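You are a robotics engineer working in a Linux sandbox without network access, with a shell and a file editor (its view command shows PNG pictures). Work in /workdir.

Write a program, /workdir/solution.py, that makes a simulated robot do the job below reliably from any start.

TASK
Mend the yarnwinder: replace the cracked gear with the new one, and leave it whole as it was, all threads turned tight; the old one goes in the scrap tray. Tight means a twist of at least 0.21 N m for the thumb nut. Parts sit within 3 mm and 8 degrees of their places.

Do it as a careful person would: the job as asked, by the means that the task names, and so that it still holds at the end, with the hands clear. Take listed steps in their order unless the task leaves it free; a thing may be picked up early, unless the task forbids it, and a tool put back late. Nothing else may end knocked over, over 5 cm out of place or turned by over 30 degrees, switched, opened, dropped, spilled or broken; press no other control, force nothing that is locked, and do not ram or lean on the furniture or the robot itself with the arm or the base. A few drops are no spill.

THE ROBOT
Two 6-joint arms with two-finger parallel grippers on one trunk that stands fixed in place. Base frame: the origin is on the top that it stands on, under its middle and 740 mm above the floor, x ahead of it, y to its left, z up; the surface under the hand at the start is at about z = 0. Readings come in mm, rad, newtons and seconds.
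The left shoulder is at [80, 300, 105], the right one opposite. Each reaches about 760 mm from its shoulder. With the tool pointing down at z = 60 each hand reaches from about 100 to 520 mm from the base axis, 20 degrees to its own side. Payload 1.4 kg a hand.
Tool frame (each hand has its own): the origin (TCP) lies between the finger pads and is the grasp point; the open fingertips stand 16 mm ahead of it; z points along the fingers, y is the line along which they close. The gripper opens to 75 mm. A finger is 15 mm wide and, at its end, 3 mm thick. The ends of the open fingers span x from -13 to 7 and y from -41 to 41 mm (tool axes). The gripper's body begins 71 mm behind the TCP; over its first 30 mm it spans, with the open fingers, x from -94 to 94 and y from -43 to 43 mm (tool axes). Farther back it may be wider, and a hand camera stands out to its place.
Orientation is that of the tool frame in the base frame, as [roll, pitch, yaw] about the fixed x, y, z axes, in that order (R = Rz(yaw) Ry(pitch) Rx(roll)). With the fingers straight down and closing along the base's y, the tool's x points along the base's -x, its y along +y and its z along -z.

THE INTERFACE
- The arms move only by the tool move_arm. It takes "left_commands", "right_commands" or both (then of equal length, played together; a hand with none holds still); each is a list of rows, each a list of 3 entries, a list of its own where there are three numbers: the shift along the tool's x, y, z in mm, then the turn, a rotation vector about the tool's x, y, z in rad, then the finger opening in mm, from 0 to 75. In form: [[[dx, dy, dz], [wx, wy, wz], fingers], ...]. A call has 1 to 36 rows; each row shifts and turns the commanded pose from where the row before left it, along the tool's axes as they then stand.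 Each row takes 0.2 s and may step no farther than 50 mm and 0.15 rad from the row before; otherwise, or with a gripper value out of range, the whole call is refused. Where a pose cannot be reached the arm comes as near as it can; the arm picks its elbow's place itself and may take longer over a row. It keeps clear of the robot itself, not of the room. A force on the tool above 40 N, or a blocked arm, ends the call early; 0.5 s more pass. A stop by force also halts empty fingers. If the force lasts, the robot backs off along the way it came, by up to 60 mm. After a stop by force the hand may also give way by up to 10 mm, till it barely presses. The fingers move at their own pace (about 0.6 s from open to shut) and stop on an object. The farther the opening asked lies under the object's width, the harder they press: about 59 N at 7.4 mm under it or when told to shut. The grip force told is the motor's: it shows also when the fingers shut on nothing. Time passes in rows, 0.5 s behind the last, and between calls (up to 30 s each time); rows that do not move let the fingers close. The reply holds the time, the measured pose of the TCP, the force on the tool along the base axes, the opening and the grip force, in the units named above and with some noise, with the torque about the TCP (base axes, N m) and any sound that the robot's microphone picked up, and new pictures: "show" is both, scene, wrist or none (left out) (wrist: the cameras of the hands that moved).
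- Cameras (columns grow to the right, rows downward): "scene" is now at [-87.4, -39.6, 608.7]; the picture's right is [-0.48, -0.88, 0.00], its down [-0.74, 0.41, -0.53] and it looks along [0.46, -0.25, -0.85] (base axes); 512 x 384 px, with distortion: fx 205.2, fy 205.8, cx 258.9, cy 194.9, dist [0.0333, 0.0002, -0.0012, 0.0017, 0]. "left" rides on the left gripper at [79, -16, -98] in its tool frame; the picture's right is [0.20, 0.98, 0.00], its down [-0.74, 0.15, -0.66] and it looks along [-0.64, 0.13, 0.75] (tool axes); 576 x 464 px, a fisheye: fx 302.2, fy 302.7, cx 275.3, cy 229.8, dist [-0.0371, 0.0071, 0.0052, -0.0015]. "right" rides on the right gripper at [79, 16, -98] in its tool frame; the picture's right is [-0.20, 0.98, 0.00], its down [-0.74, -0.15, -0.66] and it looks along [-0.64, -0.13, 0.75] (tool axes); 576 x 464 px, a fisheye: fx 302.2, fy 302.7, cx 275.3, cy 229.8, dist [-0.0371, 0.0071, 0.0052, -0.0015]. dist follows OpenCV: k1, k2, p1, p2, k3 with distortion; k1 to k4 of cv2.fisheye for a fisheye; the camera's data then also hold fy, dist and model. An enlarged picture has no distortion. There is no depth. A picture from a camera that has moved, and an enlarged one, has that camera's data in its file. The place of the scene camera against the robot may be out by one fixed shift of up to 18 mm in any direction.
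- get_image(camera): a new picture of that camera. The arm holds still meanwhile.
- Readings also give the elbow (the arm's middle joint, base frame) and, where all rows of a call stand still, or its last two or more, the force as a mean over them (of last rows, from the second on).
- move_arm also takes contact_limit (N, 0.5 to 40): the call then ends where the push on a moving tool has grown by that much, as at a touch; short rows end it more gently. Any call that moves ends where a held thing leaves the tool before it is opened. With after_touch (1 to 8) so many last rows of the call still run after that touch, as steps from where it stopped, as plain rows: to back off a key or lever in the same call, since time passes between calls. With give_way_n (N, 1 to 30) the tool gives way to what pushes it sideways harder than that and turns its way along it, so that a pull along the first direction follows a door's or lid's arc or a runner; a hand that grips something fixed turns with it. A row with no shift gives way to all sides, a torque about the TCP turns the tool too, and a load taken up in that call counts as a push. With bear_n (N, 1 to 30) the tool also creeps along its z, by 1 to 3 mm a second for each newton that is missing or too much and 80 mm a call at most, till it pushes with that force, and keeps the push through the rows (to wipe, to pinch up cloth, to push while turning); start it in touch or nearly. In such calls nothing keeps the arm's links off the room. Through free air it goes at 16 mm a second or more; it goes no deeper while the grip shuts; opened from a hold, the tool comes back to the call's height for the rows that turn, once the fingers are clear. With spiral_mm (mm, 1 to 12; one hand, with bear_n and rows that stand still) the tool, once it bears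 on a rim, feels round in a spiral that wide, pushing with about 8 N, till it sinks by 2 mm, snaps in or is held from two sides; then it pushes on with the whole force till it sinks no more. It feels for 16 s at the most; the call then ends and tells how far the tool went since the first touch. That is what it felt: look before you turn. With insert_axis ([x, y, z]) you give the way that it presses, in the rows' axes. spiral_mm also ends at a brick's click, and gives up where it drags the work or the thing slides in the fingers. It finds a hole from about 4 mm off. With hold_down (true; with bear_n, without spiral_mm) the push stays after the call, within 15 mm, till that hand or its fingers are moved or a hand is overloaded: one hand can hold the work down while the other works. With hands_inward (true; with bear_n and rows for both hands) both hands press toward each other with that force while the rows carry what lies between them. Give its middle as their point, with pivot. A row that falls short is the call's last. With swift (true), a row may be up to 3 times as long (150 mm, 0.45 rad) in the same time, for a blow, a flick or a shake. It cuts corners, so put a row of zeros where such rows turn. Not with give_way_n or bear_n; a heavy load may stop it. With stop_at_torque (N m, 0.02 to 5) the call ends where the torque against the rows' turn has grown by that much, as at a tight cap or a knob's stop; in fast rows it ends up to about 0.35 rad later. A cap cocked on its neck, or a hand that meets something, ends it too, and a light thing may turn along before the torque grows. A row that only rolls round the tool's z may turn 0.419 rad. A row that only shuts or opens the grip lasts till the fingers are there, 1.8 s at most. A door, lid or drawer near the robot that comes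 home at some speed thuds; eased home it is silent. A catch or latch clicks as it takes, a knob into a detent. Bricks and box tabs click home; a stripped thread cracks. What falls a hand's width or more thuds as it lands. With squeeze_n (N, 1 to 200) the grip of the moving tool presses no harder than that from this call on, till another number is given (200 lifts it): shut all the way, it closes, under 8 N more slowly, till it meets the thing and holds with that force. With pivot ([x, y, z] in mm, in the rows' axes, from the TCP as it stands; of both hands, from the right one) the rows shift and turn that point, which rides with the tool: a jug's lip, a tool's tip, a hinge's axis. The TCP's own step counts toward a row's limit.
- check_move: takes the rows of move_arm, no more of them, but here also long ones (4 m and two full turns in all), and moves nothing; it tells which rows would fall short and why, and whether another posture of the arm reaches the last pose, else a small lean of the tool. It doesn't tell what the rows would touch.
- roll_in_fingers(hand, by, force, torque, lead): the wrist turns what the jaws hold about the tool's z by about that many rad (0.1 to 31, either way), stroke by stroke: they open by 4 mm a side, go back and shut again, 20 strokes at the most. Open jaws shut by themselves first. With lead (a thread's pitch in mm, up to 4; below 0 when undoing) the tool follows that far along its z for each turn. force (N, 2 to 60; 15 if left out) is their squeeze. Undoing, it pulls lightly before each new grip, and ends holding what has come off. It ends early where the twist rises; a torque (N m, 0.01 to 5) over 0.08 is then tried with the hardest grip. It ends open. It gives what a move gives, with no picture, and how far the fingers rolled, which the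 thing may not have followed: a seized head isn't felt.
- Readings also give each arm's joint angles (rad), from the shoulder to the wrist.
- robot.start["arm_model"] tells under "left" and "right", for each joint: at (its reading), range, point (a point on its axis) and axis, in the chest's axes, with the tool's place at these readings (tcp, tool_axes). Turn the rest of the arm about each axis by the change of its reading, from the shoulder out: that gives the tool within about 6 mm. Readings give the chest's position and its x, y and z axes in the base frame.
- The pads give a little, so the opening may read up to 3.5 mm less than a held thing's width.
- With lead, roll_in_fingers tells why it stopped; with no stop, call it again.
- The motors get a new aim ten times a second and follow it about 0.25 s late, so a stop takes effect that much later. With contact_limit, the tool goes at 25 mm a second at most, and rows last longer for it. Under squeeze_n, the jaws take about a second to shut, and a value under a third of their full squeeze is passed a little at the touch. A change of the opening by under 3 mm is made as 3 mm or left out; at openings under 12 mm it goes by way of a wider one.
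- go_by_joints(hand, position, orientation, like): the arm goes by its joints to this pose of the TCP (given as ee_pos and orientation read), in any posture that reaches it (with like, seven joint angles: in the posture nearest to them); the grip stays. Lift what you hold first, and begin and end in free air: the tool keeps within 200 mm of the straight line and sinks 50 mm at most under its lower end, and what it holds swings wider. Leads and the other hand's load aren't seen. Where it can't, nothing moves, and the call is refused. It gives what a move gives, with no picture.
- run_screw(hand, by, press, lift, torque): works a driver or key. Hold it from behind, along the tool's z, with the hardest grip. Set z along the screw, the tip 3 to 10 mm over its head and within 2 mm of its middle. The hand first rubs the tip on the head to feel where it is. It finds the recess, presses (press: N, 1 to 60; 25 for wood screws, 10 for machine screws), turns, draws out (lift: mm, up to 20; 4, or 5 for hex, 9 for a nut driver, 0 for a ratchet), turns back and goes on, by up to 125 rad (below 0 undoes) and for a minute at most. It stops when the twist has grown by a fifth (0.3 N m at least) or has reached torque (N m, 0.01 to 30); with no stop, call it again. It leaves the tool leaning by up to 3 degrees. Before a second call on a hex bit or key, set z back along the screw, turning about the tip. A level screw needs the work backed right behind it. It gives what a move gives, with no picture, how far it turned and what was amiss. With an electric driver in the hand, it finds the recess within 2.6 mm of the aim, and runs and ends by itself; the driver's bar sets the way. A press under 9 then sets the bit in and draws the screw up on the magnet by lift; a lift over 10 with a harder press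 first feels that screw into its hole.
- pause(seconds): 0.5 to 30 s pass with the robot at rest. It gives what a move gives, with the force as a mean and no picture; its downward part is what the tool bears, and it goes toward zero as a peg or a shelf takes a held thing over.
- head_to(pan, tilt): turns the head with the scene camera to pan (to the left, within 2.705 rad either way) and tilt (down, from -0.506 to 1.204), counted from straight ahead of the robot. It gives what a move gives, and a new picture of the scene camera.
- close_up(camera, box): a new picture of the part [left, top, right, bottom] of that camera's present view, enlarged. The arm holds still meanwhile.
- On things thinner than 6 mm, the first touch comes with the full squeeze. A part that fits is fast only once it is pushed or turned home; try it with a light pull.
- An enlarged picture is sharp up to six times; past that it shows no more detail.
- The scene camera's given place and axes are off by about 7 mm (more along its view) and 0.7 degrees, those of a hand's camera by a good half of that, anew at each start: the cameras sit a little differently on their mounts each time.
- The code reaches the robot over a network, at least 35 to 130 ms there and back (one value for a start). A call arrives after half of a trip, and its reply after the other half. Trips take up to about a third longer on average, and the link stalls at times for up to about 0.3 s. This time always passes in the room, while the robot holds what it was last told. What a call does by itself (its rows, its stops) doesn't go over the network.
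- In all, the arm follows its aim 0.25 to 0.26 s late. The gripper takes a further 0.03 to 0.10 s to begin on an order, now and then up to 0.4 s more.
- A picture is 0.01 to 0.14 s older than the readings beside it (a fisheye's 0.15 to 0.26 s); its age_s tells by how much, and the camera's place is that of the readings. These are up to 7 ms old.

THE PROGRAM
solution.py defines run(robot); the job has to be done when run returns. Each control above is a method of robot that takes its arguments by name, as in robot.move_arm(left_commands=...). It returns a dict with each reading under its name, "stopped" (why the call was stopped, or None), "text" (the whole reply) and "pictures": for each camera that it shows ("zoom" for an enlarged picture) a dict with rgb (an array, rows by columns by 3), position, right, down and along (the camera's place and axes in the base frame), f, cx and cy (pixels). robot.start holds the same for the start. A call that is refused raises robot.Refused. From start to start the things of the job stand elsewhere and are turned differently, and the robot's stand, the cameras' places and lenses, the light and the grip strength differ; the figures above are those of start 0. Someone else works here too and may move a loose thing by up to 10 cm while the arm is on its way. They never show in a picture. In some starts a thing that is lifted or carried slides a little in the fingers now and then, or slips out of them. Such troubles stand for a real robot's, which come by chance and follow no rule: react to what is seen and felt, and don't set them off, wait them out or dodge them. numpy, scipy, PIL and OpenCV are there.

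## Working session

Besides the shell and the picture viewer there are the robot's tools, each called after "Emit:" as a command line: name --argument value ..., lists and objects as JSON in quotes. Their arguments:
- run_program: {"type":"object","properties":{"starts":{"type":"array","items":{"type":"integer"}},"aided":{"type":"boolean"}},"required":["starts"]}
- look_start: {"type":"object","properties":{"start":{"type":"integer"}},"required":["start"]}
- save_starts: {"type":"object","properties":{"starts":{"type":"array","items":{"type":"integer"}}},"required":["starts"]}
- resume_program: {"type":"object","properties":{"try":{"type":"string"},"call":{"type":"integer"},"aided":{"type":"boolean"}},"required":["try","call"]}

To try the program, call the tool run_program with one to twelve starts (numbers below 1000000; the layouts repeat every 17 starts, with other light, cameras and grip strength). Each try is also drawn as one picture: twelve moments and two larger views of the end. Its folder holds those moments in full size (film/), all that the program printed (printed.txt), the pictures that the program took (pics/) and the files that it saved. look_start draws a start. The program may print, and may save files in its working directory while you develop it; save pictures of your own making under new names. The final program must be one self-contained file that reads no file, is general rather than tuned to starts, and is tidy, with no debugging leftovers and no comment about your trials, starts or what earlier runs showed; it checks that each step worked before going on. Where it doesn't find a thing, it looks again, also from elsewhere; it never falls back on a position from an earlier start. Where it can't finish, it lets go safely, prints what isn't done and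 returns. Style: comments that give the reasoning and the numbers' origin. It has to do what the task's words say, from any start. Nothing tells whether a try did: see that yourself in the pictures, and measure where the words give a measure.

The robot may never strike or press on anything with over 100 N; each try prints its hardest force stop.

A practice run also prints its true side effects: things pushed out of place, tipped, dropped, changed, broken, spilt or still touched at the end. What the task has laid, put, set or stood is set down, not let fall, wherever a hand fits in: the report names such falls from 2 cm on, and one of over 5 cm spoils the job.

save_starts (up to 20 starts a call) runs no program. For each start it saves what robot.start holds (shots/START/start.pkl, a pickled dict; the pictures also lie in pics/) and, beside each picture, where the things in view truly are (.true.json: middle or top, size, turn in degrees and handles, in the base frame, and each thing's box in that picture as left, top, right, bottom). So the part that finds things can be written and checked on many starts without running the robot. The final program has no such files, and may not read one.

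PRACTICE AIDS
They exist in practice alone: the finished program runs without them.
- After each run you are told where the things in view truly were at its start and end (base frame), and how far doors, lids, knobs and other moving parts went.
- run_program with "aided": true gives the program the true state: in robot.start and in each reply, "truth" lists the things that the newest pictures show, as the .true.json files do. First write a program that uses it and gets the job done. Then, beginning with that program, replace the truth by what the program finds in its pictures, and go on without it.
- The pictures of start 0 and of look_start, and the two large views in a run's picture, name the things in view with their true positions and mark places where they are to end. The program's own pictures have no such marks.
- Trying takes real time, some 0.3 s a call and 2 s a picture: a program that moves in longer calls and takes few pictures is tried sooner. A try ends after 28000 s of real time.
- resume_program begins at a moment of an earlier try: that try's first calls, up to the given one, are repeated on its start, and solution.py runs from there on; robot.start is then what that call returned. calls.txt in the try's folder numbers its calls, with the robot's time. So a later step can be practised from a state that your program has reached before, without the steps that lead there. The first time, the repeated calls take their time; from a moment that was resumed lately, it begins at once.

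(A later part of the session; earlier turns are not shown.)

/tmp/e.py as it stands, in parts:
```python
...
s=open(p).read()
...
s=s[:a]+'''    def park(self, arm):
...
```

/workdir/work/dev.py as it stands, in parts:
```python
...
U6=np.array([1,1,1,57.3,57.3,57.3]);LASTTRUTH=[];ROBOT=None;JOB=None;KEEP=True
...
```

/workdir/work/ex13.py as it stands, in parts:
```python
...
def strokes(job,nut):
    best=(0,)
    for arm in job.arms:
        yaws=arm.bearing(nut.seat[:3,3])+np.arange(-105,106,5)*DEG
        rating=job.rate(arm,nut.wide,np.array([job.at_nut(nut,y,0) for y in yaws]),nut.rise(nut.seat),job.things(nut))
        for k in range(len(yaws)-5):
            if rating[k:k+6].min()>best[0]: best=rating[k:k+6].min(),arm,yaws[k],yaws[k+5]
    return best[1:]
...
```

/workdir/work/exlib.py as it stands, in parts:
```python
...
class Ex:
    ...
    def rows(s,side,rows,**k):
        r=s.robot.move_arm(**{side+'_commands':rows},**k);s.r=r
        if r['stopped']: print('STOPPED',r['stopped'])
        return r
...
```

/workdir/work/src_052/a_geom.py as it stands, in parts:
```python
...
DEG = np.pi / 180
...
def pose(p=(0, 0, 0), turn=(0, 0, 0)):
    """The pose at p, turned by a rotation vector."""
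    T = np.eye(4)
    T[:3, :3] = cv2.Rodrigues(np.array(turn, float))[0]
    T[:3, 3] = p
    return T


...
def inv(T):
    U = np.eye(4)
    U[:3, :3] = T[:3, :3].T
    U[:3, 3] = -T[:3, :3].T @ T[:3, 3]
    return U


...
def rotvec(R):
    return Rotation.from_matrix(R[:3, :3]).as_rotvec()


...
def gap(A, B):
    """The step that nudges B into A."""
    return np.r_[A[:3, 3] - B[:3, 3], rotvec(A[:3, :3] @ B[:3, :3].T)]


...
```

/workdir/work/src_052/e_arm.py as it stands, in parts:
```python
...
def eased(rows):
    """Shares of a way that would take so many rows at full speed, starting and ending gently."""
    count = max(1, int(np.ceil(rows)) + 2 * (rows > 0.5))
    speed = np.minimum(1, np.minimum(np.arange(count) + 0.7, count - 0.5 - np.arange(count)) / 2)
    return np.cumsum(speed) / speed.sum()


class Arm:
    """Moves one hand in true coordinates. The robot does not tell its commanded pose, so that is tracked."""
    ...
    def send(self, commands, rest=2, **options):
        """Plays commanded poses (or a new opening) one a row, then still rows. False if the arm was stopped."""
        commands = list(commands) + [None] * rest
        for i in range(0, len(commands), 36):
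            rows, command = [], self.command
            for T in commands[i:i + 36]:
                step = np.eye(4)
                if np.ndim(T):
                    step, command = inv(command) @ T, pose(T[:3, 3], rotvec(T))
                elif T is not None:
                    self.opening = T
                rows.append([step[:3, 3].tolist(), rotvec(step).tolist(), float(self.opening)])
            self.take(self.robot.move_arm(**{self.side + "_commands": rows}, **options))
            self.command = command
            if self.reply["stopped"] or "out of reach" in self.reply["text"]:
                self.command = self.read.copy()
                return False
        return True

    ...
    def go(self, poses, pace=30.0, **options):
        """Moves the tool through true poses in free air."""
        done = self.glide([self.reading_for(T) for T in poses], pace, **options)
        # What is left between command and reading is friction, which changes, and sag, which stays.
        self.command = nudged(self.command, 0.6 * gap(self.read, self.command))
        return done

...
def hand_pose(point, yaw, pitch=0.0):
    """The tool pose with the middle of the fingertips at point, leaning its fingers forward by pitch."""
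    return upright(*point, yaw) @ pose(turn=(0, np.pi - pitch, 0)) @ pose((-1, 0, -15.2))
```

```bash
cd /workdir && cat src/h_move.py
```

```text
# ---------------------------------------------------------------- carrying parts

class Mover(Bench):
    """Plans grasps and places, and carries parts from one place to another."""

    def rate(self, arm, opening, tools, rise, things):
        """How good each tool pose is for taking or leaving a part and rising from there; below 0 is no use."""
        rating = np.full(len(tools), -1.0)
        swing = np.abs(wrap(hand_yaw(tools) - arm.bearing(tools[0, :3, 3])))
        i = np.flatnonzero(swing < 115 * DEG)
        if len(i):
            error = arm.drift.error(arm.chain.solve(tools[swing.argmin()])[0][0], np.inf)
            ends = nudged_all(np.r_[tools[i], raised(tools[i], rise)], -error)
            joints = arm.chain.solve(ends)[1].reshape(2, -1).min(0)
            i, joints = i[joints > 0.04], joints[joints > 0.04]
        if len(i):
            points = hand_skin(opening)
            # The fingertips are placed more exactly than the rest of the hand, and may come nearer.
            room = np.minimum.reduce([clearance(tools[i], points[points[:, 2] < 0], things) - 2,
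                                      clearance(tools[i], points[points[:, 2] >= 0], things) + 5,
                                      lowest(tools[i], BODY) - 5])
            lean = np.arccos(np.clip(-tools[i, 2, 2], -1, 1))
            awkward = 3 * swing[i] + 8 * np.abs(lean - 10 * DEG)
            value = 15 + np.minimum(room, 16) + 60 * np.minimum(joints, 0.2) - awkward
            tries = np.array([sum(Arm.length(tool, T) < 45 for T in arm.tried) for tool in tools[i]])
            rating[i] = np.where((room > 3) & (lowest(tools[i], points) > -2) & (tries < 3), value * 0.4 ** tries, -1)
        return rating

    def best_place(self, arm, part, grasp, places, things):
        """The rating of the best of some poses to leave the part in, and that pose."""
        rating = self.rate(arm, part.wide, places @ grasp, part.rise(places[0]), things)
        return rating.max(), places[rating.argmax()]

    def best_grasp(self, arm, part, start, places, things):
        """The rating of the best grasp for bringing the part from start into one of some poses, and that grasp."""
        grasps = part.grasps()
        first = self.rate(arm, part.wide, start @ grasps, part.rise(start), things)
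        best, tried = (-1.0, None), []
        for k in np.argsort(-first):
            if first[k] <= max(0, best[0] + 0.5):
                break
            # Where the part may end turned any way, only the lean tells the grasps apart.
            if len(places) == 1 or round(grasps[k][2, 2], 3) not in tried:
                value = min(first[k], self.best_place(arm, part, grasps[k], places, things)[0])
                tried.append(round(grasps[k][2, 2], 3))
                best = max(best, (value, grasps[k]), key=lambda pair: pair[0])
        return best

    def best_arm(self, part, start, places):
        """The arm and the grasp for such a move, or None; the arm that is at work already is preferred."""
        plans = [(*self.best_grasp(arm, part, start, places, self.things(part)), arm) for arm in self.arms]
        plans = [(value - 2 * arm.parked, arm, grasp) for value, grasp, arm in plans if value > 0]
        return max(plans, key=lambda plan: plan[0])[1:] if plans else None

    def spots(self, arm, part, things, shun=()):
        """Free places on the table that the arm may reach, the handiest first, with their cost. A hand's length
        is left free round the things to shun."""
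        grid = np.array([(x, y, 0) for x in range(80, 440, 12) for y in range(-600, 601, 12)], float)
        grid = self.on_table(grid, 90)
        for thing in shun:
            grid = grid[np.hypot(*(grid - thing.pose[:3, 3])[:, :2].T) > 160]
        reach = np.linalg.norm((grid - arm.chain.point[0])[:, :2], axis=1)
        turns = np.zeros(1) if part.round else np.arange(-90, 91, 22.5) * DEG
        places = standing(grid[(reach > 160) & (reach < 480)], turns + yaw_of(part.seat))
        room = clearance(places, part.shape.footprint, things, 40.0)
        # Behind the winder, things are hard to see and to reach.
        behind = np.maximum(0, carry(inv(self.base.pose), places[:, :3, 3])[:, 0])
        cost = (np.linalg.norm((places - part.seat)[:, :2, 3], axis=1) + 2 * (behind + self.cramp(places[:, :3, 3]))
                - 4 * room + 40 * np.repeat(np.abs(turns), len(places) // len(turns))) / 40
        chosen = []
        for k in np.argsort(cost):
            if room[k] > 18 and all(Arm.length(places[k], T) > 28 for T in chosen):
                chosen.append(places[k])
                yield cost[k], part.alike(places[k])

    def cramp(self, points):
        """How far points lie within some 220 mm of an arm's foot, where the hands have little choice of poses."""
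        return sum(np.maximum(0, 220 - np.hypot(*(points - arm.chain.point[0])[:, :2].T)) for arm in self.arms)

    def taken(self, part, *but):
        """All that stands about, and the parts that have a place kept for them as if they stood there."""
        return self.things(part, *but) + [Thing(p.name, p.shape, p.spot) for p in self.parts.values()
                                          if p is not part and p.spot is not None and p.seated]

    def plan_aside(self, part, onward=None, gone=(), shun=()):
        """The arm, the grasp and the place on the table for a part; from there a hand can take it onward."""
        best, things = (-np.inf,), self.taken(part, *gone)
        for arm in self.arms:
            most = self.best_grasp(arm, part, part.pose, part.pose[None], things)[0]
            for count, (cost, places) in enumerate(self.spots(arm, part, things, shun) if most > 0 else ()):
                cost += 2 * arm.parked
                if most - cost < best[0] + 4 or count > 60:
                    break
                value, grasp = self.best_grasp(arm, part, part.pose, places, things)
                if value > 0 and value - cost > best[0] and (onward is None or self.best_arm(part, places[0], onward)):
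                    best = value - cost, arm, grasp, places
        if len(best) == 1:
            raise Trouble("no hand can take the %s to a free place" % part.name)
        return best[1:]

    # ------------------------------------------------------------ moving through the air

    def travel(self, arm, goal, parking=False):
        """The arms only keep clear of each other by stopping, so the other one is parked first."""
        if not self.other(arm).parked and not parking:
            self.park(self.other(arm))
        points = hand_skin(arm.held.width if arm.held else arm.opening)
        if arm.held:
            points = np.vstack([points, carry(arm.hold, arm.held.shape.skin)])
        for count in (90, 400, 900):
            if way := route(arm, goal, self.things(), points, count):
                arm.parked = parking
                if arm.held:
                    arm.held.trail += [T @ arm.hold for T in way[:-1]]
                return self.steer(arm, way)
        arm.tried.append(goal)
        raise Blocked("there is no clear way for the %s hand" % arm.side)

    def steer(self, arm, poses, pace=30.0, **options):
        arrived = arm.go(poses, pace, **options)
        self.check_hold(arm)
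        if not arrived:
            arm.parked = False
            arm.tried.append(poses[-1])
            raise Trouble("the %s arm did not get there: %s" % (arm.side, arm.reply["stopped"] or "out of reach"))

    def park(self, arm):
        """Swings the hand out to its own side, as far as the walls let it."""
        foot = arm.chain.point[0] * (1, 1, 0)
        tools = np.array([hand_pose(carry(upright(*foot, out), (220, 0, 140)), out, 10 * DEG)
                          for out in np.sign(foot[1]) * np.array([50, 40, 30]) * DEG])
        self.travel(arm, tools[clearance(tools, hand_skin(75), self.room, 20.0).argmax()], parking=True)

    def watch(self, arm, point, side=0.0):
        """Brings the hand's camera where it sees a point clear of the fingers, from so far round to one side."""
        choices = list(product((230, 280, 340, 420), np.arange(-100, 101, 20) * DEG, LEANS))
        cost = [abs(distance - 280) / 60 + abs(turn) + lean for distance, turn, lean in choices]
        bearing, points = arm.bearing(point) + side, hand_skin(75)
        # The fingers fill the picture from its middle down; the point is put 14 degrees above that, or farther out.
        for aim in ((0, -0.25), (0, -0.45), (0.45, -0.35), (-0.45, -0.35), (0, -0.65)):
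            tools = np.array([hand_pose((0, 0, 0), bearing + turn, lean) for _, turn, lean in choices])
            for T, (distance, _, _) in zip(tools, choices):
                T[:3, 3] += point - carry(T @ arm.mount, distance * unit(np.array([*aim, 1])))
            good = (lowest(tools, points) > 105) & (clearance(tools, points, self.things()) >= AMPLE)
            for k in np.argsort(cost):
                if good[k] and arm.chain.solve(arm.reading_for(tools[k]))[1][0] > 0.1:
                    arm.opening = arm.opening if arm.held else 75
                    self.travel(arm, tools[k])
                    return True
        return False

    def watcher(self, point, side=0.0):
        """Has the nearer hand watch the point, else the other; gives that arm, or None."""
        arms = sorted(self.arms, key=lambda arm: np.linalg.norm(point - arm.chain.point[0]) + 60 * arm.parked)
        return next((arm for arm in arms if self.watch(arm, point, side)), None)

    def eyes(self, near):
        """Looks over the table, with a closer one wherever the thing that is sought seemed to be."""
        for eye in self.rounds(near):
            yield eye
            if eye.glimpse is not None and (arm := self.watcher(eye.glimpse)):
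                yield self.hand_eye(arm)

    def rounds(self, near):
        """Ever more laborious looks, beginning near a point."""
        yield self.head_eye()
        for arm in sorted(self.arms, key=lambda arm: np.linalg.norm(near - arm.tool[:3, 3])):
            yield self.hand_eye(arm)
        for arm in self.arms:
            if not arm.parked and not arm.held:
                self.park(arm)
                yield self.head_eye()
                yield self.hand_eye(arm)
        for pan, tilt in HEAD_TURNS + HEAD_TURNS[:1]:
            self.robot.head_to(pan=pan, tilt=tilt)
            yield self.head_eye()
        points = self.on_table(carry(self.base.pose, [(x, y, 0) for x in (-110, 130) for y in range(-550, 551, 220)]))
        for point in sorted(points, key=lambda point: np.linalg.norm(point - near)):
            if arm := self.watcher(point):
                yield self.hand_eye(arm)

    def hunt(self, thing):
        if not any(self.spot_thing(eye, thing) for eye in self.eyes(thing.pose[:3, 3])):
            raise Trouble("the %s is nowhere to be seen" % thing.name)
        thing.lost = False

    def check_table(self, arm):
        """Before the hand goes down to the table: someone may have moved a thing while it was on its way."""
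        if self.review(self.head_eye()) or self.review(self.hand_eye(arm)):
            raise Trouble("something has been moved")

    # ------------------------------------------------------------ taking and leaving

    def reach_for(self, arm, part, grasp):
        """Brings the open fingers round the part, going by what the hand's camera shows."""
        arm.opening = 75
        before = part.pose
        # A part that lies tilted may overhang its handle, so the hand comes in along its fingers.
        tilted = tilt_of(before) > 20 * DEG
        way = -(before @ grasp)[:3, 2] if tilted else UP
        distance = 35 if tilted else max(part.rise(before), part.shape.height - part.low + 8)
        self.travel(arm, pose(distance * way) @ before @ grasp)
        arm.tried.append(before @ grasp)
        turn = 0 if part.round else 3
        doubt = (spread(0.5, (0.3, 0.3, turn)) if part.seated else
                 spread((5, 5, 2), (0.7, 0.7, turn)) if part in self.loose() else spread(4.5, (4, 4, turn)))

        def goal(doubt, close):
            # A part on its axle is where the winder is, even if it does not show well.
            if not any(self.look(arm, part, doubt, close) or part.over_seat(before) for close in (close, True)):
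                raise Lost(part, "is not where it was")
            # Finding a gear's teeth elsewhere is no reason to turn the hand.
            return part.pose @ upright(yaw=part.round * yaw_of(inv(part.pose) @ before)) @ grasp

        tool = goal(doubt, False)
        arm.opening = part.wide
        self.steer(arm, [pose((20 if tilted else 14) * way) @ tool], 15)
        tool = goal(doubt / 4, True)
        self.steer(arm, [tool], 8)
        arm.settle(tool, 1.0, 3)

    def close_on(self, arm, part):
        arm.grip(0, squeeze_n=part.squeeze)
        arm.held, arm.hold = part, inv(arm.tool) @ part.pose
        if part.by_rim:
            square = np.arcsin(np.cross(arm.hold[:3, 2], [0, np.sign(arm.hold[1, 2]), 0]))
            arm.hold = pose((0, 0, 8), square) @ pose((0, 0, -8)) @ arm.hold
        # The fingers centre it.
        arm.hold[1, 3] -= carry(arm.hold, (0 if part.round else part.handle[0], 0, part.handle[1]))[1]
        if not part.fills(arm.width):
            arm.held = None
            raise Lost(part, "is not between the fingers")

    def lift(self, arm):
        part = arm.held
        part.seated = False
        arm.shift([0, 0, part.rise(arm.tool @ arm.hold) + 2], 6)
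        self.look_at_held(arm)

    def pick(self, arm, part, grasp):
        self.reach_for(arm, part, grasp)
        self.close_on(arm, part)
        self.lift(arm)

    def fetch(self, part, places):
        """Gives the arm that then holds the part and can bring it into one of these poses. Where no arm reaches
        both ends, the part changes hands by way of the table."""
        plan = self.best_arm(part, part.pose, places)
        if not plan:
            arm, grasp, halfway = self.plan_aside(part, onward=places)
            self.pick(arm, part, grasp)
            self.set_down(arm, halfway)
            plan = self.best_arm(part, part.pose, places)
        if not plan:
            raise Trouble("no hand can bring the %s to its place" % part.name)
        self.pick(plan[0], part, plan[1])
        return plan[0]

    def bring(self, arm, places, height):
        """Carries the held part to a height over the best of some poses, and gives that pose."""
        value, place = self.best_place(arm, arm.held, inv(arm.hold), places, self.things())
        if value < 0:
            raise Trouble("the %s cannot be brought to its place as it is held" % arm.held.name)
        self.travel(arm, raised(place @ inv(arm.hold), height))
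        return place

    def put_down(self, arm, place, floor=0.0):
        """Lowers the held part till it touches, and sees that it stands."""
        part = arm.held
        height = 7 if self.look_at_held(arm, close=False) else 35
        self.steer(arm, [raised(place @ inv(arm.hold), height)], 10)
        arm.shift([0, 0, -height - 11], 2, rest=0, contact_limit=5)
        self.check_hold(arm)
        self.let_go(arm)
        part.pose = level(part.pose, floor)
        if tilt_of(place) > 15 * DEG:
            raise Lost(part, "could not be stood up in one go")
        if not self.look(arm, part, spread((2, 2, 1.5), (0.5, 0.5, 0 if part.round else 3))):
            raise Lost(part, "did not stay where it was set")
        part.pose = level(part.pose, floor)

    def set_down(self, arm, places):
        place = self.bring(arm, places, 40)
        self.check_table(arm)
        self.put_down(arm, place)

    def free_places(self, arm):
        """Sets of poses to leave the held part in, the best first. If it lies so askew in the fingers that the hand
        cannot stand it up, it is left as nearly upright as may be, to tip onto its foot."""
        part, grasp = arm.held, inv(arm.hold)
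        spots = [spot for _, spot in zip(range(40), self.spots(arm, part, self.taken(part)))]
        # The turn that would bring the fingers to point straight down.
        upending = np.cross(grasp[:3, 2], -UP)
        for tilt in np.arange(0, np.arccos(-grasp[2, 2]) + 1e-6, 9 * DEG):
            rest = pose(turn=tilt * unit(upending))
            rest = raised(rest, -carry(rest, part.shape.corners)[:, 2].min())
            rated = [(self.best_place(arm, part, grasp, places @ rest, self.taken(part))[0], cost, places @ rest)
                     for cost, places in spots]
            yield from (places for value, cost, places in sorted(rated, key=lambda r: r[1] - r[0]) if value > 0)

    def set_aside(self, arm):
        """Sets the held part on the best free place that there is a way to."""
        part = arm.held
        for _, places in zip(range(4), self.free_places(arm)):
            try:
                return self.set_down(arm, places)
            except Blocked:
                pass
        raise Trouble("there is no place to set the %s down" % part.name)

    def pick_up_fallen(self, part):
        """Takes a part that lies askew as nearly from its top as a hand can, and stands it on the table."""
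        plans = []
        for grasps in part.handles():
            grasps = grasps[(part.pose @ grasps)[:, 2, 2] < -np.cos(55 * DEG)]
            for arm in self.arms if len(grasps) else ():
                rating = self.rate(arm, part.wide, part.pose @ grasps, part.rise(part.pose), self.things(part))
                askew = np.maximum(np.arccos(-grasps[:, 2, 2] * (not part.by_rim)), 20 * DEG)
                value = np.minimum(rating, 25) + rating / 100 - 25 * askew + 3 * (part.handle == part.usual)
                plans += [(value[k], arm, part.handle, grasps[k]) for k in np.flatnonzero(rating > 0)]
        if not plans:
            return self.drag(part)
        _, arm, part.handle, grasp = max(plans, key=lambda plan: plan[0])
        self.pick(arm, part, grasp)
        self.set_aside(arm)

    def drag(self, part):
        """Presses the shut fingertips on a part that no hand can take, and draws it toward the open table."""
        things = self.things(part)
        steps = np.array([carry(upright(yaw=yaw), (40, 0, 0)) for yaw in YAWS])
        now, soon, then = (clearance(standing(share * steps) @ part.pose, part.shape.skin, things, 60.0)
                           for share in (0, 0.3, 1))
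        tops = top_view([(part.shape, part.pose)])[0]
        top = tops[np.linalg.norm(tops - tops.mean(0), axis=1).argmin()]
        tools = np.array([hand_pose(top, yaw, lean) for yaw in YAWS for lean in np.r_[-LEANS, LEANS[1:3]]])
        cost = self.cramp(steps + part.pose[:3, 3]) - then - 10 * np.minimum(soon - now, 4)
        for step in steps[np.argsort(cost)[:12]]:
            rating = np.array([np.minimum(*(self.rate(arm, 0, T @ tools, 35, things) for T in (np.eye(4), pose(step))))
                               for arm in self.arms])
            if rating.max() > 0:
                break
        else:
            self.make_room(part)
            raise Trouble("no hand could reach the %s where it lay" % part.name)
        arm, tool = self.arms[rating.max(1).argmax()], tools[rating.max(0).argmax()]
        self.travel(arm, raised(tool, 35))
        before = part.pose
        self.look(arm, part, spread(3, 2))
        arm.grip(0, squeeze_n=10)
        self.steer(arm, [raised(part.pose @ inv(before) @ tool, 6)], 10)
        arm.shift([0, 0, -18], 2, rest=0, contact_limit=5)
        # The soft arm lags by about 2 mm for each newton of drag, so the press is kept light.
        arm.bear(4, [arm.offset(share * step) for share in eased(10)], rest=4)
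        self.rise(arm, 40)
        part.pose = pose(step) @ part.pose
        raise Lost(part, "had to be drawn into the open")

    def make_room(self, part):
        """Takes the nearest loose part that can be taken from beside this one."""
        apart = {p: np.hypot(*(p.pose - part.pose)[:2, 3]) for p in self.loose() if p not in (part, self.tray)}
        for other in sorted(apart, key=apart.get):
            if apart[other] < 140 and self.best_arm(other, other.pose, other.pose[None]):
                arm, grasp, places = self.plan_aside(other, shun=[part])
                self.pick(arm, other, grasp)
                return self.set_down(arm, places)

    def let_go(self, arm):
        part, arm.held = arm.held, None
        part.pose = arm.tool @ arm.hold
        arm.grip(part.wide)
        part.handle = part.usual
        if tilt_of(part.pose) > 15 * DEG:
            # It may have tipped onto a finger.
            arm.go([arm.tool @ pose((0, 0, -25))], 5)
        self.rise(arm, min(40, part.shape.height - part.low + 15))
        arm.opening = 75

    @staticmethod
    def rise(arm, height):
        """Raises the hand by a height, or as far as its wrist lets it."""
        steps = np.arange(5, height + 5, 5)
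        joints = arm.chain.solve([raised(arm.read, step) for step in np.r_[0, steps]])[1]
        steps = steps[joints[1:] > min(0.01, joints[0])]
        if len(steps):
            arm.go([raised(arm.tool, steps[-1])], 10)
```

```bash
cd /workdir && cat src/a_geom.py | head -120; cat work/dev.py work/ex7.py work/ex13.py
```

```text
"""Mends the yarnwinder: strips it down to the cracked gear, scraps that, and rebuilds it round the new one.

The arms' readings are off by millimetres and degrees, while the fits leave about 1 mm of play. So all things are
modelled as convex pieces, with sizes measured from pictures, and their outlines are fitted to what the cameras show.
The winder is the reference: each sight of it tells a hand where it truly is, and each part is found again before it
is taken, in the fingers, and after it is let go. Grasps, ways and places to lay parts aside are planned from the
same models. A step that goes wrong raises Trouble; then the hands are freed, lost parts are sought and stood up,
and the step is tried again.
"""
from contextlib import suppress
from functools import cached_property
from itertools import product

import cv2
import numpy as np
from scipy.linalg import cho_factor, cho_solve
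from scipy.ndimage import gaussian_filter1d
from scipy.sparse.csgraph import dijkstra
from scipy.spatial import ConvexHull
from scipy.spatial.transform import Rotation

# Lengths are in mm, angles in rad; a pose is a 4 x 4 matrix.
DEG = np.pi / 180
UP = np.array([0.0, 0.0, 1.0])


def pose(p=(0, 0, 0), turn=(0, 0, 0)):
    """The pose at p, turned by a rotation vector."""
    T = np.eye(4)
    T[:3, :3] = cv2.Rodrigues(np.array(turn, float))[0]
    T[:3, 3] = p
    return T


def upright(x=0.0, y=0.0, z=0.0, yaw=0.0):
    return pose((x, y, z), (0, 0, yaw))


def inv(T):
    U = np.eye(4)
    U[:3, :3] = T[:3, :3].T
    U[:3, 3] = -T[:3, :3].T @ T[:3, 3]
    return U


def carry(T, points):
    return np.asarray(points, float) @ T[:3, :3].T + T[:3, 3]


def rotvec(R):
    return Rotation.from_matrix(R[:3, :3]).as_rotvec()


def nudged(T, step):
    """T shifted by step[:3] and turned about its own origin by step[3:], both in the outer frame."""
    U = pose(T[:3, 3] + step[:3], step[3:6])
    U[:3, :3] = U[:3, :3] @ T[:3, :3]
    return U


def gap(A, B):
    """The step that nudges B into A."""
    return np.r_[A[:3, 3] - B[:3, 3], rotvec(A[:3, :3] @ B[:3, :3].T)]


def raised(T, height):
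    return pose((0, 0, height)) @ T


def poses_of(steps):
    T = np.tile(np.eye(4), (len(steps), 1, 1))
    T[:, :3, :3], T[:, :3, 3] = Rotation.from_rotvec(steps[:, 3:]).as_matrix(), steps[:, :3]
    return T


def nudged_all(poses, steps):
    """As nudged, for many poses, many steps or both."""
    moves = poses_of(np.atleast_2d(steps))
    T = moves @ poses
    T[:, :3, 3] = poses[..., :3, 3] + moves[:, :3, 3]
    return T


def unit(v):
    return v / np.maximum(np.linalg.norm(v, axis=-1, keepdims=True), 1e-9)


def wrap(angle, period=2 * np.pi):
    return (angle + period / 2) % period - period / 2


def yaw_of(T):
    return np.arctan2(T[1, 0] - T[0, 1], T[0, 0] + T[1, 1])


def tilt_of(T):
    return np.arccos(np.clip(T[2, 2], -1, 1))


def level(T, z=0.0):
    """The upright pose at height z that lies under T."""
    return upright(*T[:2, 3], z, yaw_of(T))


class Picture:
    """A picture with its lens, and the camera's pose as the robot reads it."""

    def __init__(self, data):
        self.rgb = np.asarray(data["rgb"], np.float32)
        self.size = np.array(self.rgb.shape[1::-1])
        self.f = np.array([data["f"], data.get("fy", data["f"])])
        self.centre = np.array([data["cx"], data["cy"]])
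        self.model = data.get("model")
        self.dist = np.array(data.get("dist", np.zeros(5)), float)
        u, _, v = np.linalg.svd(np.array([data["right"], data["down"], data["along"]], float).T)
        self.read = pose(data["position"])
        self.read[:3, :3] = u @ v
        self.blurred = {}

    def project(self, P):

# ================= development harness
import pickle,sys,time,os,json,traceback
np.set_printoptions(precision=2,suppress=True,linewidth=200)
import builtins
_LOG=open('log.txt','w') if os.getcwd()!='/workdir' else open('/tmp/log.txt','w')
def log(*a,**k): builtins.print(*a,**k,file=_LOG,flush=True)
def print(*a): builtins.print('#%d'%ROBOT.calls,*a);log('PRINT',*a)
U6=np.array([1,1,1,57.3,57.3,57.3]);LASTTRUTH=[];ROBOT=None;JOB=None;KEEP=True
class Logged:
    def __init__(s,robot,calls=0):
        s.r=robot;s.start=robot.start;s.Refused=robot.Refused;s.calls=calls;s.t=0
    def __getattr__(s,n):
        if n.startswith('__'): raise AttributeError(n)
        def f(**k):
            global LASTTRUTH
            s.calls+=1;r=getattr(s.r,n)(**k);s.t=r.get('t',s.t)
            if r.get('truth'): LASTTRUTH=r['truth']
            extra=[l for l in r['text'].split('\n') if l and 'changed by as much' not in l and not l.startswith(('left_','right_','chest','head','t:','left joints','right joints','truth','stops so far'))] if n not in('get_image','close_up') else []
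            if extra: log('      [%d %s] %s'%(s.calls,n,' | '.join(extra)[:300]))
            return r
        return f
def report(arm,tag):
    log('   %-10s #%d t%.0f %s'%(tag,ROBOT.calls,ROBOT.t,arm.side[0]),arm.tool[:3,3].round(1),'yaw %.0f lean %.0f'%(hand_yaw(arm.tool)/DEG,np.arccos(-arm.tool[2,2])/DEG),'r-c',(gap(arm.read,arm.command)*U6).round(1),'F',arm.force.round(0),'Mz',arm.moment[2],'w',arm.width)
SHAPES={k:v for k,v in list(globals().items()) if isinstance(v,Shape)}
def sname(sh): return ([k for k,v in SHAPES.items() if v is sh] or ['finger'])[0]
class Saver(pickle.Pickler):
    def persistent_id(s,o):
        if isinstance(o,Logged): return 'ROBOT'
        if isinstance(o,Shape): return sname(o)
        if isinstance(o,type) and globals().get(o.__name__) is o and o.__module__ in('<run_path>','__main__','builtins'): return o.__name__
class Loader(pickle.Unpickler):
    def persistent_load(s,n): return globals()[n]
def save(job,name):
    for a in job.arms: a.reply={k:v for k,v in a.reply.items() if k!='pictures'}
    Saver(open('ck_%s.pkl'%name,'wb')).dump((ROBOT.calls,job));log('== checkpoint',name,'call',ROBOT.calls,'t',ROBOT.t)
def load(robot,path):
    global ROBOT,JOB
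    ROBOT=Logged(robot);ROBOT.calls,JOB=Loader(open(path,'rb')).load()
    if 'room' not in JOB.__dict__: JOB.stand=JOB.fixed.pop(0);JOB.room=[JOB.stand]+[Thing('wall',WALL,JOB.base.pose@T) for T in WALLS]
    for t in JOB.things()+[a.held for a in JOB.arms if a.held]:
        for k,v in dict(unsure=False,lost=False,doubt=None,trail=[],scrapped=t.shape is OLD_GEAR and 2<t.pose[2,3]<6).items(): t.__dict__.setdefault(k,v)
    for t in JOB.parts.values():
        if 'handle' not in t.__dict__: t.handle=t.usual=(0,t.low,t.__dict__['width'])
    for a in JOB.arms: a.__dict__.setdefault('tried',[])
    JOB.__dict__.setdefault('leaflet',JOB.fixed[-1])
    return JOB
def begin(robot):
    global ROBOT,JOB
    ROBOT=Logged(robot);JOB=Mender(ROBOT);return JOB
def packed(p): return dict(rgb=cv2.imencode('.jpg',p.rgb.astype(np.uint8),[1,97,cv2.IMWRITE_JPEG_SAMPLING_FACTOR,cv2.IMWRITE_JPEG_SAMPLING_FACTOR_444])[1],f=p.f[0],fy=p.f[1],cx=p.centre[0],cy=p.centre[1],model=p.model,dist=p.dist,position=p.read[:3,3],right=p.read[:3,0],down=p.read[:3,1],along=p.read[:3,2])
_refine=Fit.refine;NFIT=[0]
def refine(s,*a,**k):
    _refine(s,*a,**k);NFIT[0]+=1;log('      fit%d %s q%.2f len%d'%(NFIT[0],'+'.join(sname(g[0]) for g in s.group),s.quality,s.length),(s.step*U6).round(1))
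    if KEEP and len(s.pictures[0].__dict__.setdefault('kept',[]))<3 and (s.quality<0.72 or KEEP==2) and not s.pictures[0].kept.append(1): Saver(open('fit_%04d.pkl'%NFIT[0],'wb')).dump(dict(pics=[packed(p) for p in s.pictures],group=s.group if sname(s.group[0][0])!='finger' else [],others=[o for o in s.others if sname(o[0])!='finger'],fingers=[T for sh,T in s.group+s.others if sname(sh)=='finger'],about=s.about,doubt=s.doubt,step=s.step,call=ROBOT.calls))
    return s
Fit.refine=refine
def trace(cls,name,after):
    f=getattr(cls,name);static=isinstance(cls.__dict__[name],staticmethod)
    def g(*a,**k):
        r=f(*a,**k);after(r,*a,**k);return r
    setattr(cls,name,staticmethod(g) if static else g)
OFFSET=np.zeros(3)
def tru(part,T=None):
    T=part.pose if T is None else T
    if hasattr(JOB,'truthW'): T=JOB.truthW@inv(JOB.base.pose)@T
    out=[(np.linalg.norm(np.array(t['centre'])-T[:3,3]),t) for t in LASTTRUTH if t['name']==('thumb nut' if 'nut' in part.name else part.name)]
    if not out: return ()
    t=min(out,key=lambda x:x[0])[1];c=carry(T,(part.shape.corners.max(0)+part.shape.corners.min(0))/2)
    return 'est-true',(c-t['centre']).round(1),'yaw %.1f/%.0f tilt %.1f/%d'%(yaw_of(T)/DEG,wrap((t['yaw']+90)*DEG)/DEG,tilt_of(T)/DEG,t['tilt'])
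def _fw(r,s):
    t=[t for t in s.robot.start.get('truth',[]) if t['name']=='bridge bar']
    if t: s.truthW=upright(*t[0]['centre'][:2]);log('winder error',gap(s.base.pose,s.truthW)*U6)
trace(Bench,'find_winder',_fw)
trace(Bench,'locate',lambda r,s,arm,pics,part,*a,**k:log('      #%d %s %s'%(ROBOT.calls,part.name,'at' if r else 'NOT at'),part.pose[:3,3].round(1),*tru(part)))
trace(Bench,'spot_thing',lambda r,s,eye,part,*a,**k:(r or not a) and log('      #%d spot %s by %s: %s'%(ROBOT.calls,part.name,eye.name,r),part.pose[:3,3].round(1),*tru(part)))
trace(Bench,'review',lambda r,*a:r and print('moved'))
def _held(arm,tag):
    report(arm,tag)
    if arm.held: log('         above seat %.1f'%(arm.tool@arm.hold-arm.held.seat)[2,3],*tru(arm.held,arm.tool@arm.hold))
trace(Arm,'bear',lambda r,s,*a,**k:_held(s,'bear'))
trace(Arm,'shift',lambda r,s,*a,**k:_held(s,'touch') if 'contact_limit' in k else report(s,'twist') if k.get('rest')==3 else None)
for _n in ('travel','reach_for','close_on','lift'): trace(Mover,_n,lambda r,s,arm,*a,_n=_n,**k:report(arm,_n))
for _n in ('straddle','aim','turn_home'): trace(Mender,_n,lambda r,s,arm,*a,_n=_n,**k:report(arm,_n))
trace(Mender,'plan_strokes',lambda r,*a:log('   strokes',r[0].side,round(r[1]/DEG),round(r[2]/DEG)))
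trace(Mender,'stroke',lambda r,arm,*a,**k:report(arm,'stroke') if k else None)
_recover=Mender.recover
def recover(s):
    for a in s.arms:
        if not a.parked: report(a,'TROUBLE')
    for t in s.things():
        if t.lost: log('   LOST',t.name,'at',t.pose[:3,3].round())
    save(s,'t%d'%ROBOT.calls);return _recover(s)
Mender.recover=recover
trace(Mender,'find_again',lambda r,s,part:log('   FOUND',part.name,part.pose[:3,3].round(1),*tru(part)))
trace(Mender,'confirm',lambda r,s,part,side:log('   CONFIRM',r,part.name,part.pose[:3,3].round(1),*tru(part)))
def guarded(f):
    def run(robot):
        try: f(robot)
        except Exception as e: log(traceback.format_exc());print('FAILED',repr(e)[:300])
    return run
def do_steps(job,first=0,last=99):
    for k,(text,step,part) in list(enumerate(job.steps()))[first:last]:
        log('=====',k,text);job.persist(step,part);save(job,'%02d'%(k+1))
_send=Arm.send
def send(s,*a,**k):
    f=s.force;r=_send(s,*a,**k)
    if 'passed its limit' in (s.reply['stopped'] or '') or (s.held and s.held.shape is CAP and s.held.over_seat(s.tool@s.hold) and (s.tool@s.hold-s.held.seat)[2,3]<3): log('   force before',f);report(s,'send')
    return r
Arm.send=send
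_persist=Mender.persist;NSTEP=[0]
def persist(s,step,*parts):
    log('=====',NSTEP[0],step.__name__,*[p.name for p in parts]);_persist(s,step,*parts);save(s,'%02d'%NSTEP[0]);NSTEP[0]+=1
Mender.persist=persist
_run=run
@guarded
def run(robot):
    global ROBOT,JOB
    ROBOT=Logged(robot);init=Mender.__init__
    def remember(s,r):
        global JOB
        JOB=s;init(s,r)
    Mender.__init__=remember
    _run(ROBOT);save(JOB,'end')
# undo-torque probe of both nuts after the job (dev only)
KEEP=False
def nut_yaw(nut):
    return min([t for t in LASTTRUTH if t['name']=='thumb nut'],key=lambda t:abs(t['centre'][1]-nut.seat[1,3]))['yaw']
def strokes(job,nut):
    best=(0,)
    for arm in job.arms:
        yaws=arm.bearing(nut.seat[:3,3])+np.arange(-105,106,5)*DEG
        rating=job.rate(arm,nut.wide,np.array([job.at_nut(nut,y,0) for y in yaws]),nut.rise(nut.seat),job.things(nut))
        for k in range(len(yaws)-5):
            if rating[k:k+6].min()>best[0]: best=rating[k:k+6].min(),arm,yaws[k],yaws[k+5]
    return best[1:]
_run2=run
@guarded
def run(robot):
    _run2(robot);job=JOB
    for name in ('left nut','right nut'):
        nut=job.parts[name];arm,first,last=strokes(job,nut);job.straddle(arm,nut,first,last,0)
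        b=nut_yaw(nut);arm.grip(nut.width-7,squeeze_n=200);out=[]
        for k in range(36):
            arm.shift([0,0,0,0,0,1.5*DEG],rest=3);d=wrap(nut_yaw(nut)-b,360);out.append((d,-arm.moment[2]))
            if d>21: break
        arm.grip(nut.wide);job.steer(arm,[job.at_nut(nut,hand_yaw(arm.tool),26)],10)
        log('PROBE',name,arm.side,' '.join('%d:%.2f'%o for o in out))
        print(name,'undo peak %.2f, free %.2f'%(max(m for d,m in out),np.mean([m for d,m in out[-3:]])))
    job.leave()
```

```bash
cd /workdir && python3 - <<'E'
p='src/e_arm.py';s=open(p).read()
old='''                step = np.eye(4)
                if np.ndim(T):
                    step, command = inv(command) @ T, pose(T[:3, 3], rotvec(T))
                elif T is not None:
                    self.opening = T
                rows.append([step[:3, 3].tolist(), rotvec(step).tolist(), float(self.opening)])
'''
new='''                step = np.eye(4)
                if np.ndim(T):
                    step = inv(command) @ T
                elif T is not None:
                    self.opening = T
                # The robot takes a row's shift to the nearest 0.1 mm; left uncounted, that adds up over many strokes.
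                shift, turn = step[:3, 3].round(1), rotvec(step).round(4)
                command = command @ pose(shift, turn)
                rows.append([shift.tolist(), turn.tolist(), float(self.opening)])
'''
assert old in s
open(p,'w').write(s.replace(old,new))
E
cat > work/ex14.py <<'E'
def run(robot):
    arm=Arm(robot,'left');arm.shift([-40,0,30]);p=builtins.print
    # strokes about an upright axis with a leaning hand
    def at(yaw): return hand_pose((300,250,110),yaw,12*DEG)@pose((2.5,0,0))
    arm.go([at(-40*DEG)])
    for o in (dict(swift=True),):
        out=[]
        for k in range(40):
            for a,b,w in ((-40,25,22.5),(25,-40,40.5)):
                arm.send([w]+[at((a+(b-a)*s)*DEG) for s in eased(65*DEG/0.3)],rest=1,**o)
            if k%4==3: out.append((gap(arm.read,arm.command)*U6).round(1).tolist())
        p(o,out)
E
work/build.sh work/dev.py work/ex14.py; ls runs | tail -3; cat runs/057*/printed.txt 2>/dev/null | tail -12
```

```text
056_start233
056_start235
057_start214
[[0, 0, -0.04], [0, 0, 0]] asked [ 0.    0.   -8.64  0.    0.    0.  ] got [ 0.7 -0.  -0.9] [0. 0. 0.]
[[0, 0, -0.06], [0, 0, 0]] asked [  0.     0.   -12.96   0.     0.     0.  ] got [  0.   -0.6 -19.3] [-0.05  0.    0.17]
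[[0, 0, 0.14], [0, 0, 0]] asked [ 0.    0.   30.24  0.    0.    0.  ] got [ 2.6  0.  20.1] [-0.    0.8  -0.06]
[[0, 0, -0.44], [0, 0, 0]] asked [  0.     0.   -31.68   0.     0.     0.  ] got [ -1.7  -0.2 -19.7] [ 0.   -0.92  0.06]
[[0, 0, 0], [0, 0, 0.0004]] asked [0.   0.   0.   0.   0.   4.95] got [ 0.1  0.7 -1.6] [ 0.01 -0.15  3.79]
[[0, 0, 0], [0, 0, 0.0014]] asked [ 0.    0.    0.    0.    0.   11.55] got [-0.4 -0.2  0.2] [ 0.1   0.11 11.34]
{'swift': True} [[2.1, -0.2, 1.1], [2.3, 0.2, 1.9], [1.5, 0.1, 2.2], [1.6, -0.4, 3.0], [1.9, 0.1, 5.2], [2.2, -0.6, 5.9]]
```

Emit:
run_program --starts '[0]' --aided true

```text
start 0: the program ran to its end; ended at 196 s after 82 calls; force stops 0; side effects: none; picture: runs/058_start0/film.png
truly, at the start (base frame, mm): new gear middle [169.0, 28.0, 32.0], turned -160.0 degrees; double gear middle [270.0, -130.0, 38.0], turned -90.0 degrees; bridge bar middle [270.0, -130.0, 62.0], turned -90.0 degrees; crank middle [253.0, -78.0, 91.0], turned -90.0 degrees; yarn cone middle [270.0, -175.0, 112.0], turned -90.0 degrees; thumb nut middle [270.0, -5.0, 74.0], turned -90.0 degrees; thumb nut middle [270.0, -255.0, 74.0], turned -90.0 degrees; axle cap middle [270.0, -78.0, 93.0], turned -90.0 degrees; cracked gear middle [270.0, -78.0, 52.0], turned -90.0 degrees; scrap top [310.0, -500.0, 4.0], turned -90.0 degrees; scrap tray middle [310.0, -500.0, 14.0], turned -90.0 degrees; leaflet middle [471.0, -117.0, 133.0], turned -99.0 degrees
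truly, at the end (base frame, mm): new gear middle [169.0, 28.0, 32.0], turned -160.0 degrees; double gear middle [270.0, -130.0, 38.0], turned -90.0 degrees; bridge bar middle [270.0, -130.0, 62.0], turned -90.0 degrees; crank middle [253.0, -78.0, 91.0], turned -90.0 degrees; yarn cone middle [270.0, -175.0, 112.0], turned -90.0 degrees; thumb nut middle [270.0, -5.0, 74.0], turned -90.0 degrees; thumb nut middle [270.0, -255.0, 74.0], turned -90.0 degrees; axle cap middle [270.0, -78.0, 93.0], turned -90.0 degrees; cracked gear middle [270.0, -78.0, 52.0], turned -90.0 degrees; scrap top [310.0, -500.0, 4.0], turned -90.0 degrees; scrap tray middle [310.0, -500.0, 14.0], turned -90.0 degrees; leaflet middle [471.0, -117.0, 133.0], turned -99.0 degrees
{'swift': True} [[2.2, -0.4, 0.1, -0.1, -0.7, 0.4], [2.2, 0.2, 0.1, -0.1, -0.4, 0.3], [2.3, -0.1, 0.1, -0.1, -0.7, 0.3], [2.9, 0.2, 0.9, -0.1, -0.8, 0.2], [2.5, 0.6, 0.7, -0.1, -0.6, 0.4], [2.3, 0.2, 0.0, -0.2, -0.6, 0.4], [2.8, 0.0, 0.1, -0.3, -0.9, 0.4], [2.2, 0.6, 0.4, -0.2, -0.6, 0.3], [2.5, 0.3, 0.1, -0.2, -0.6, 0.4], [2.1, 0.1, -0.4, -0.3, -0.5, 0.3]]
```

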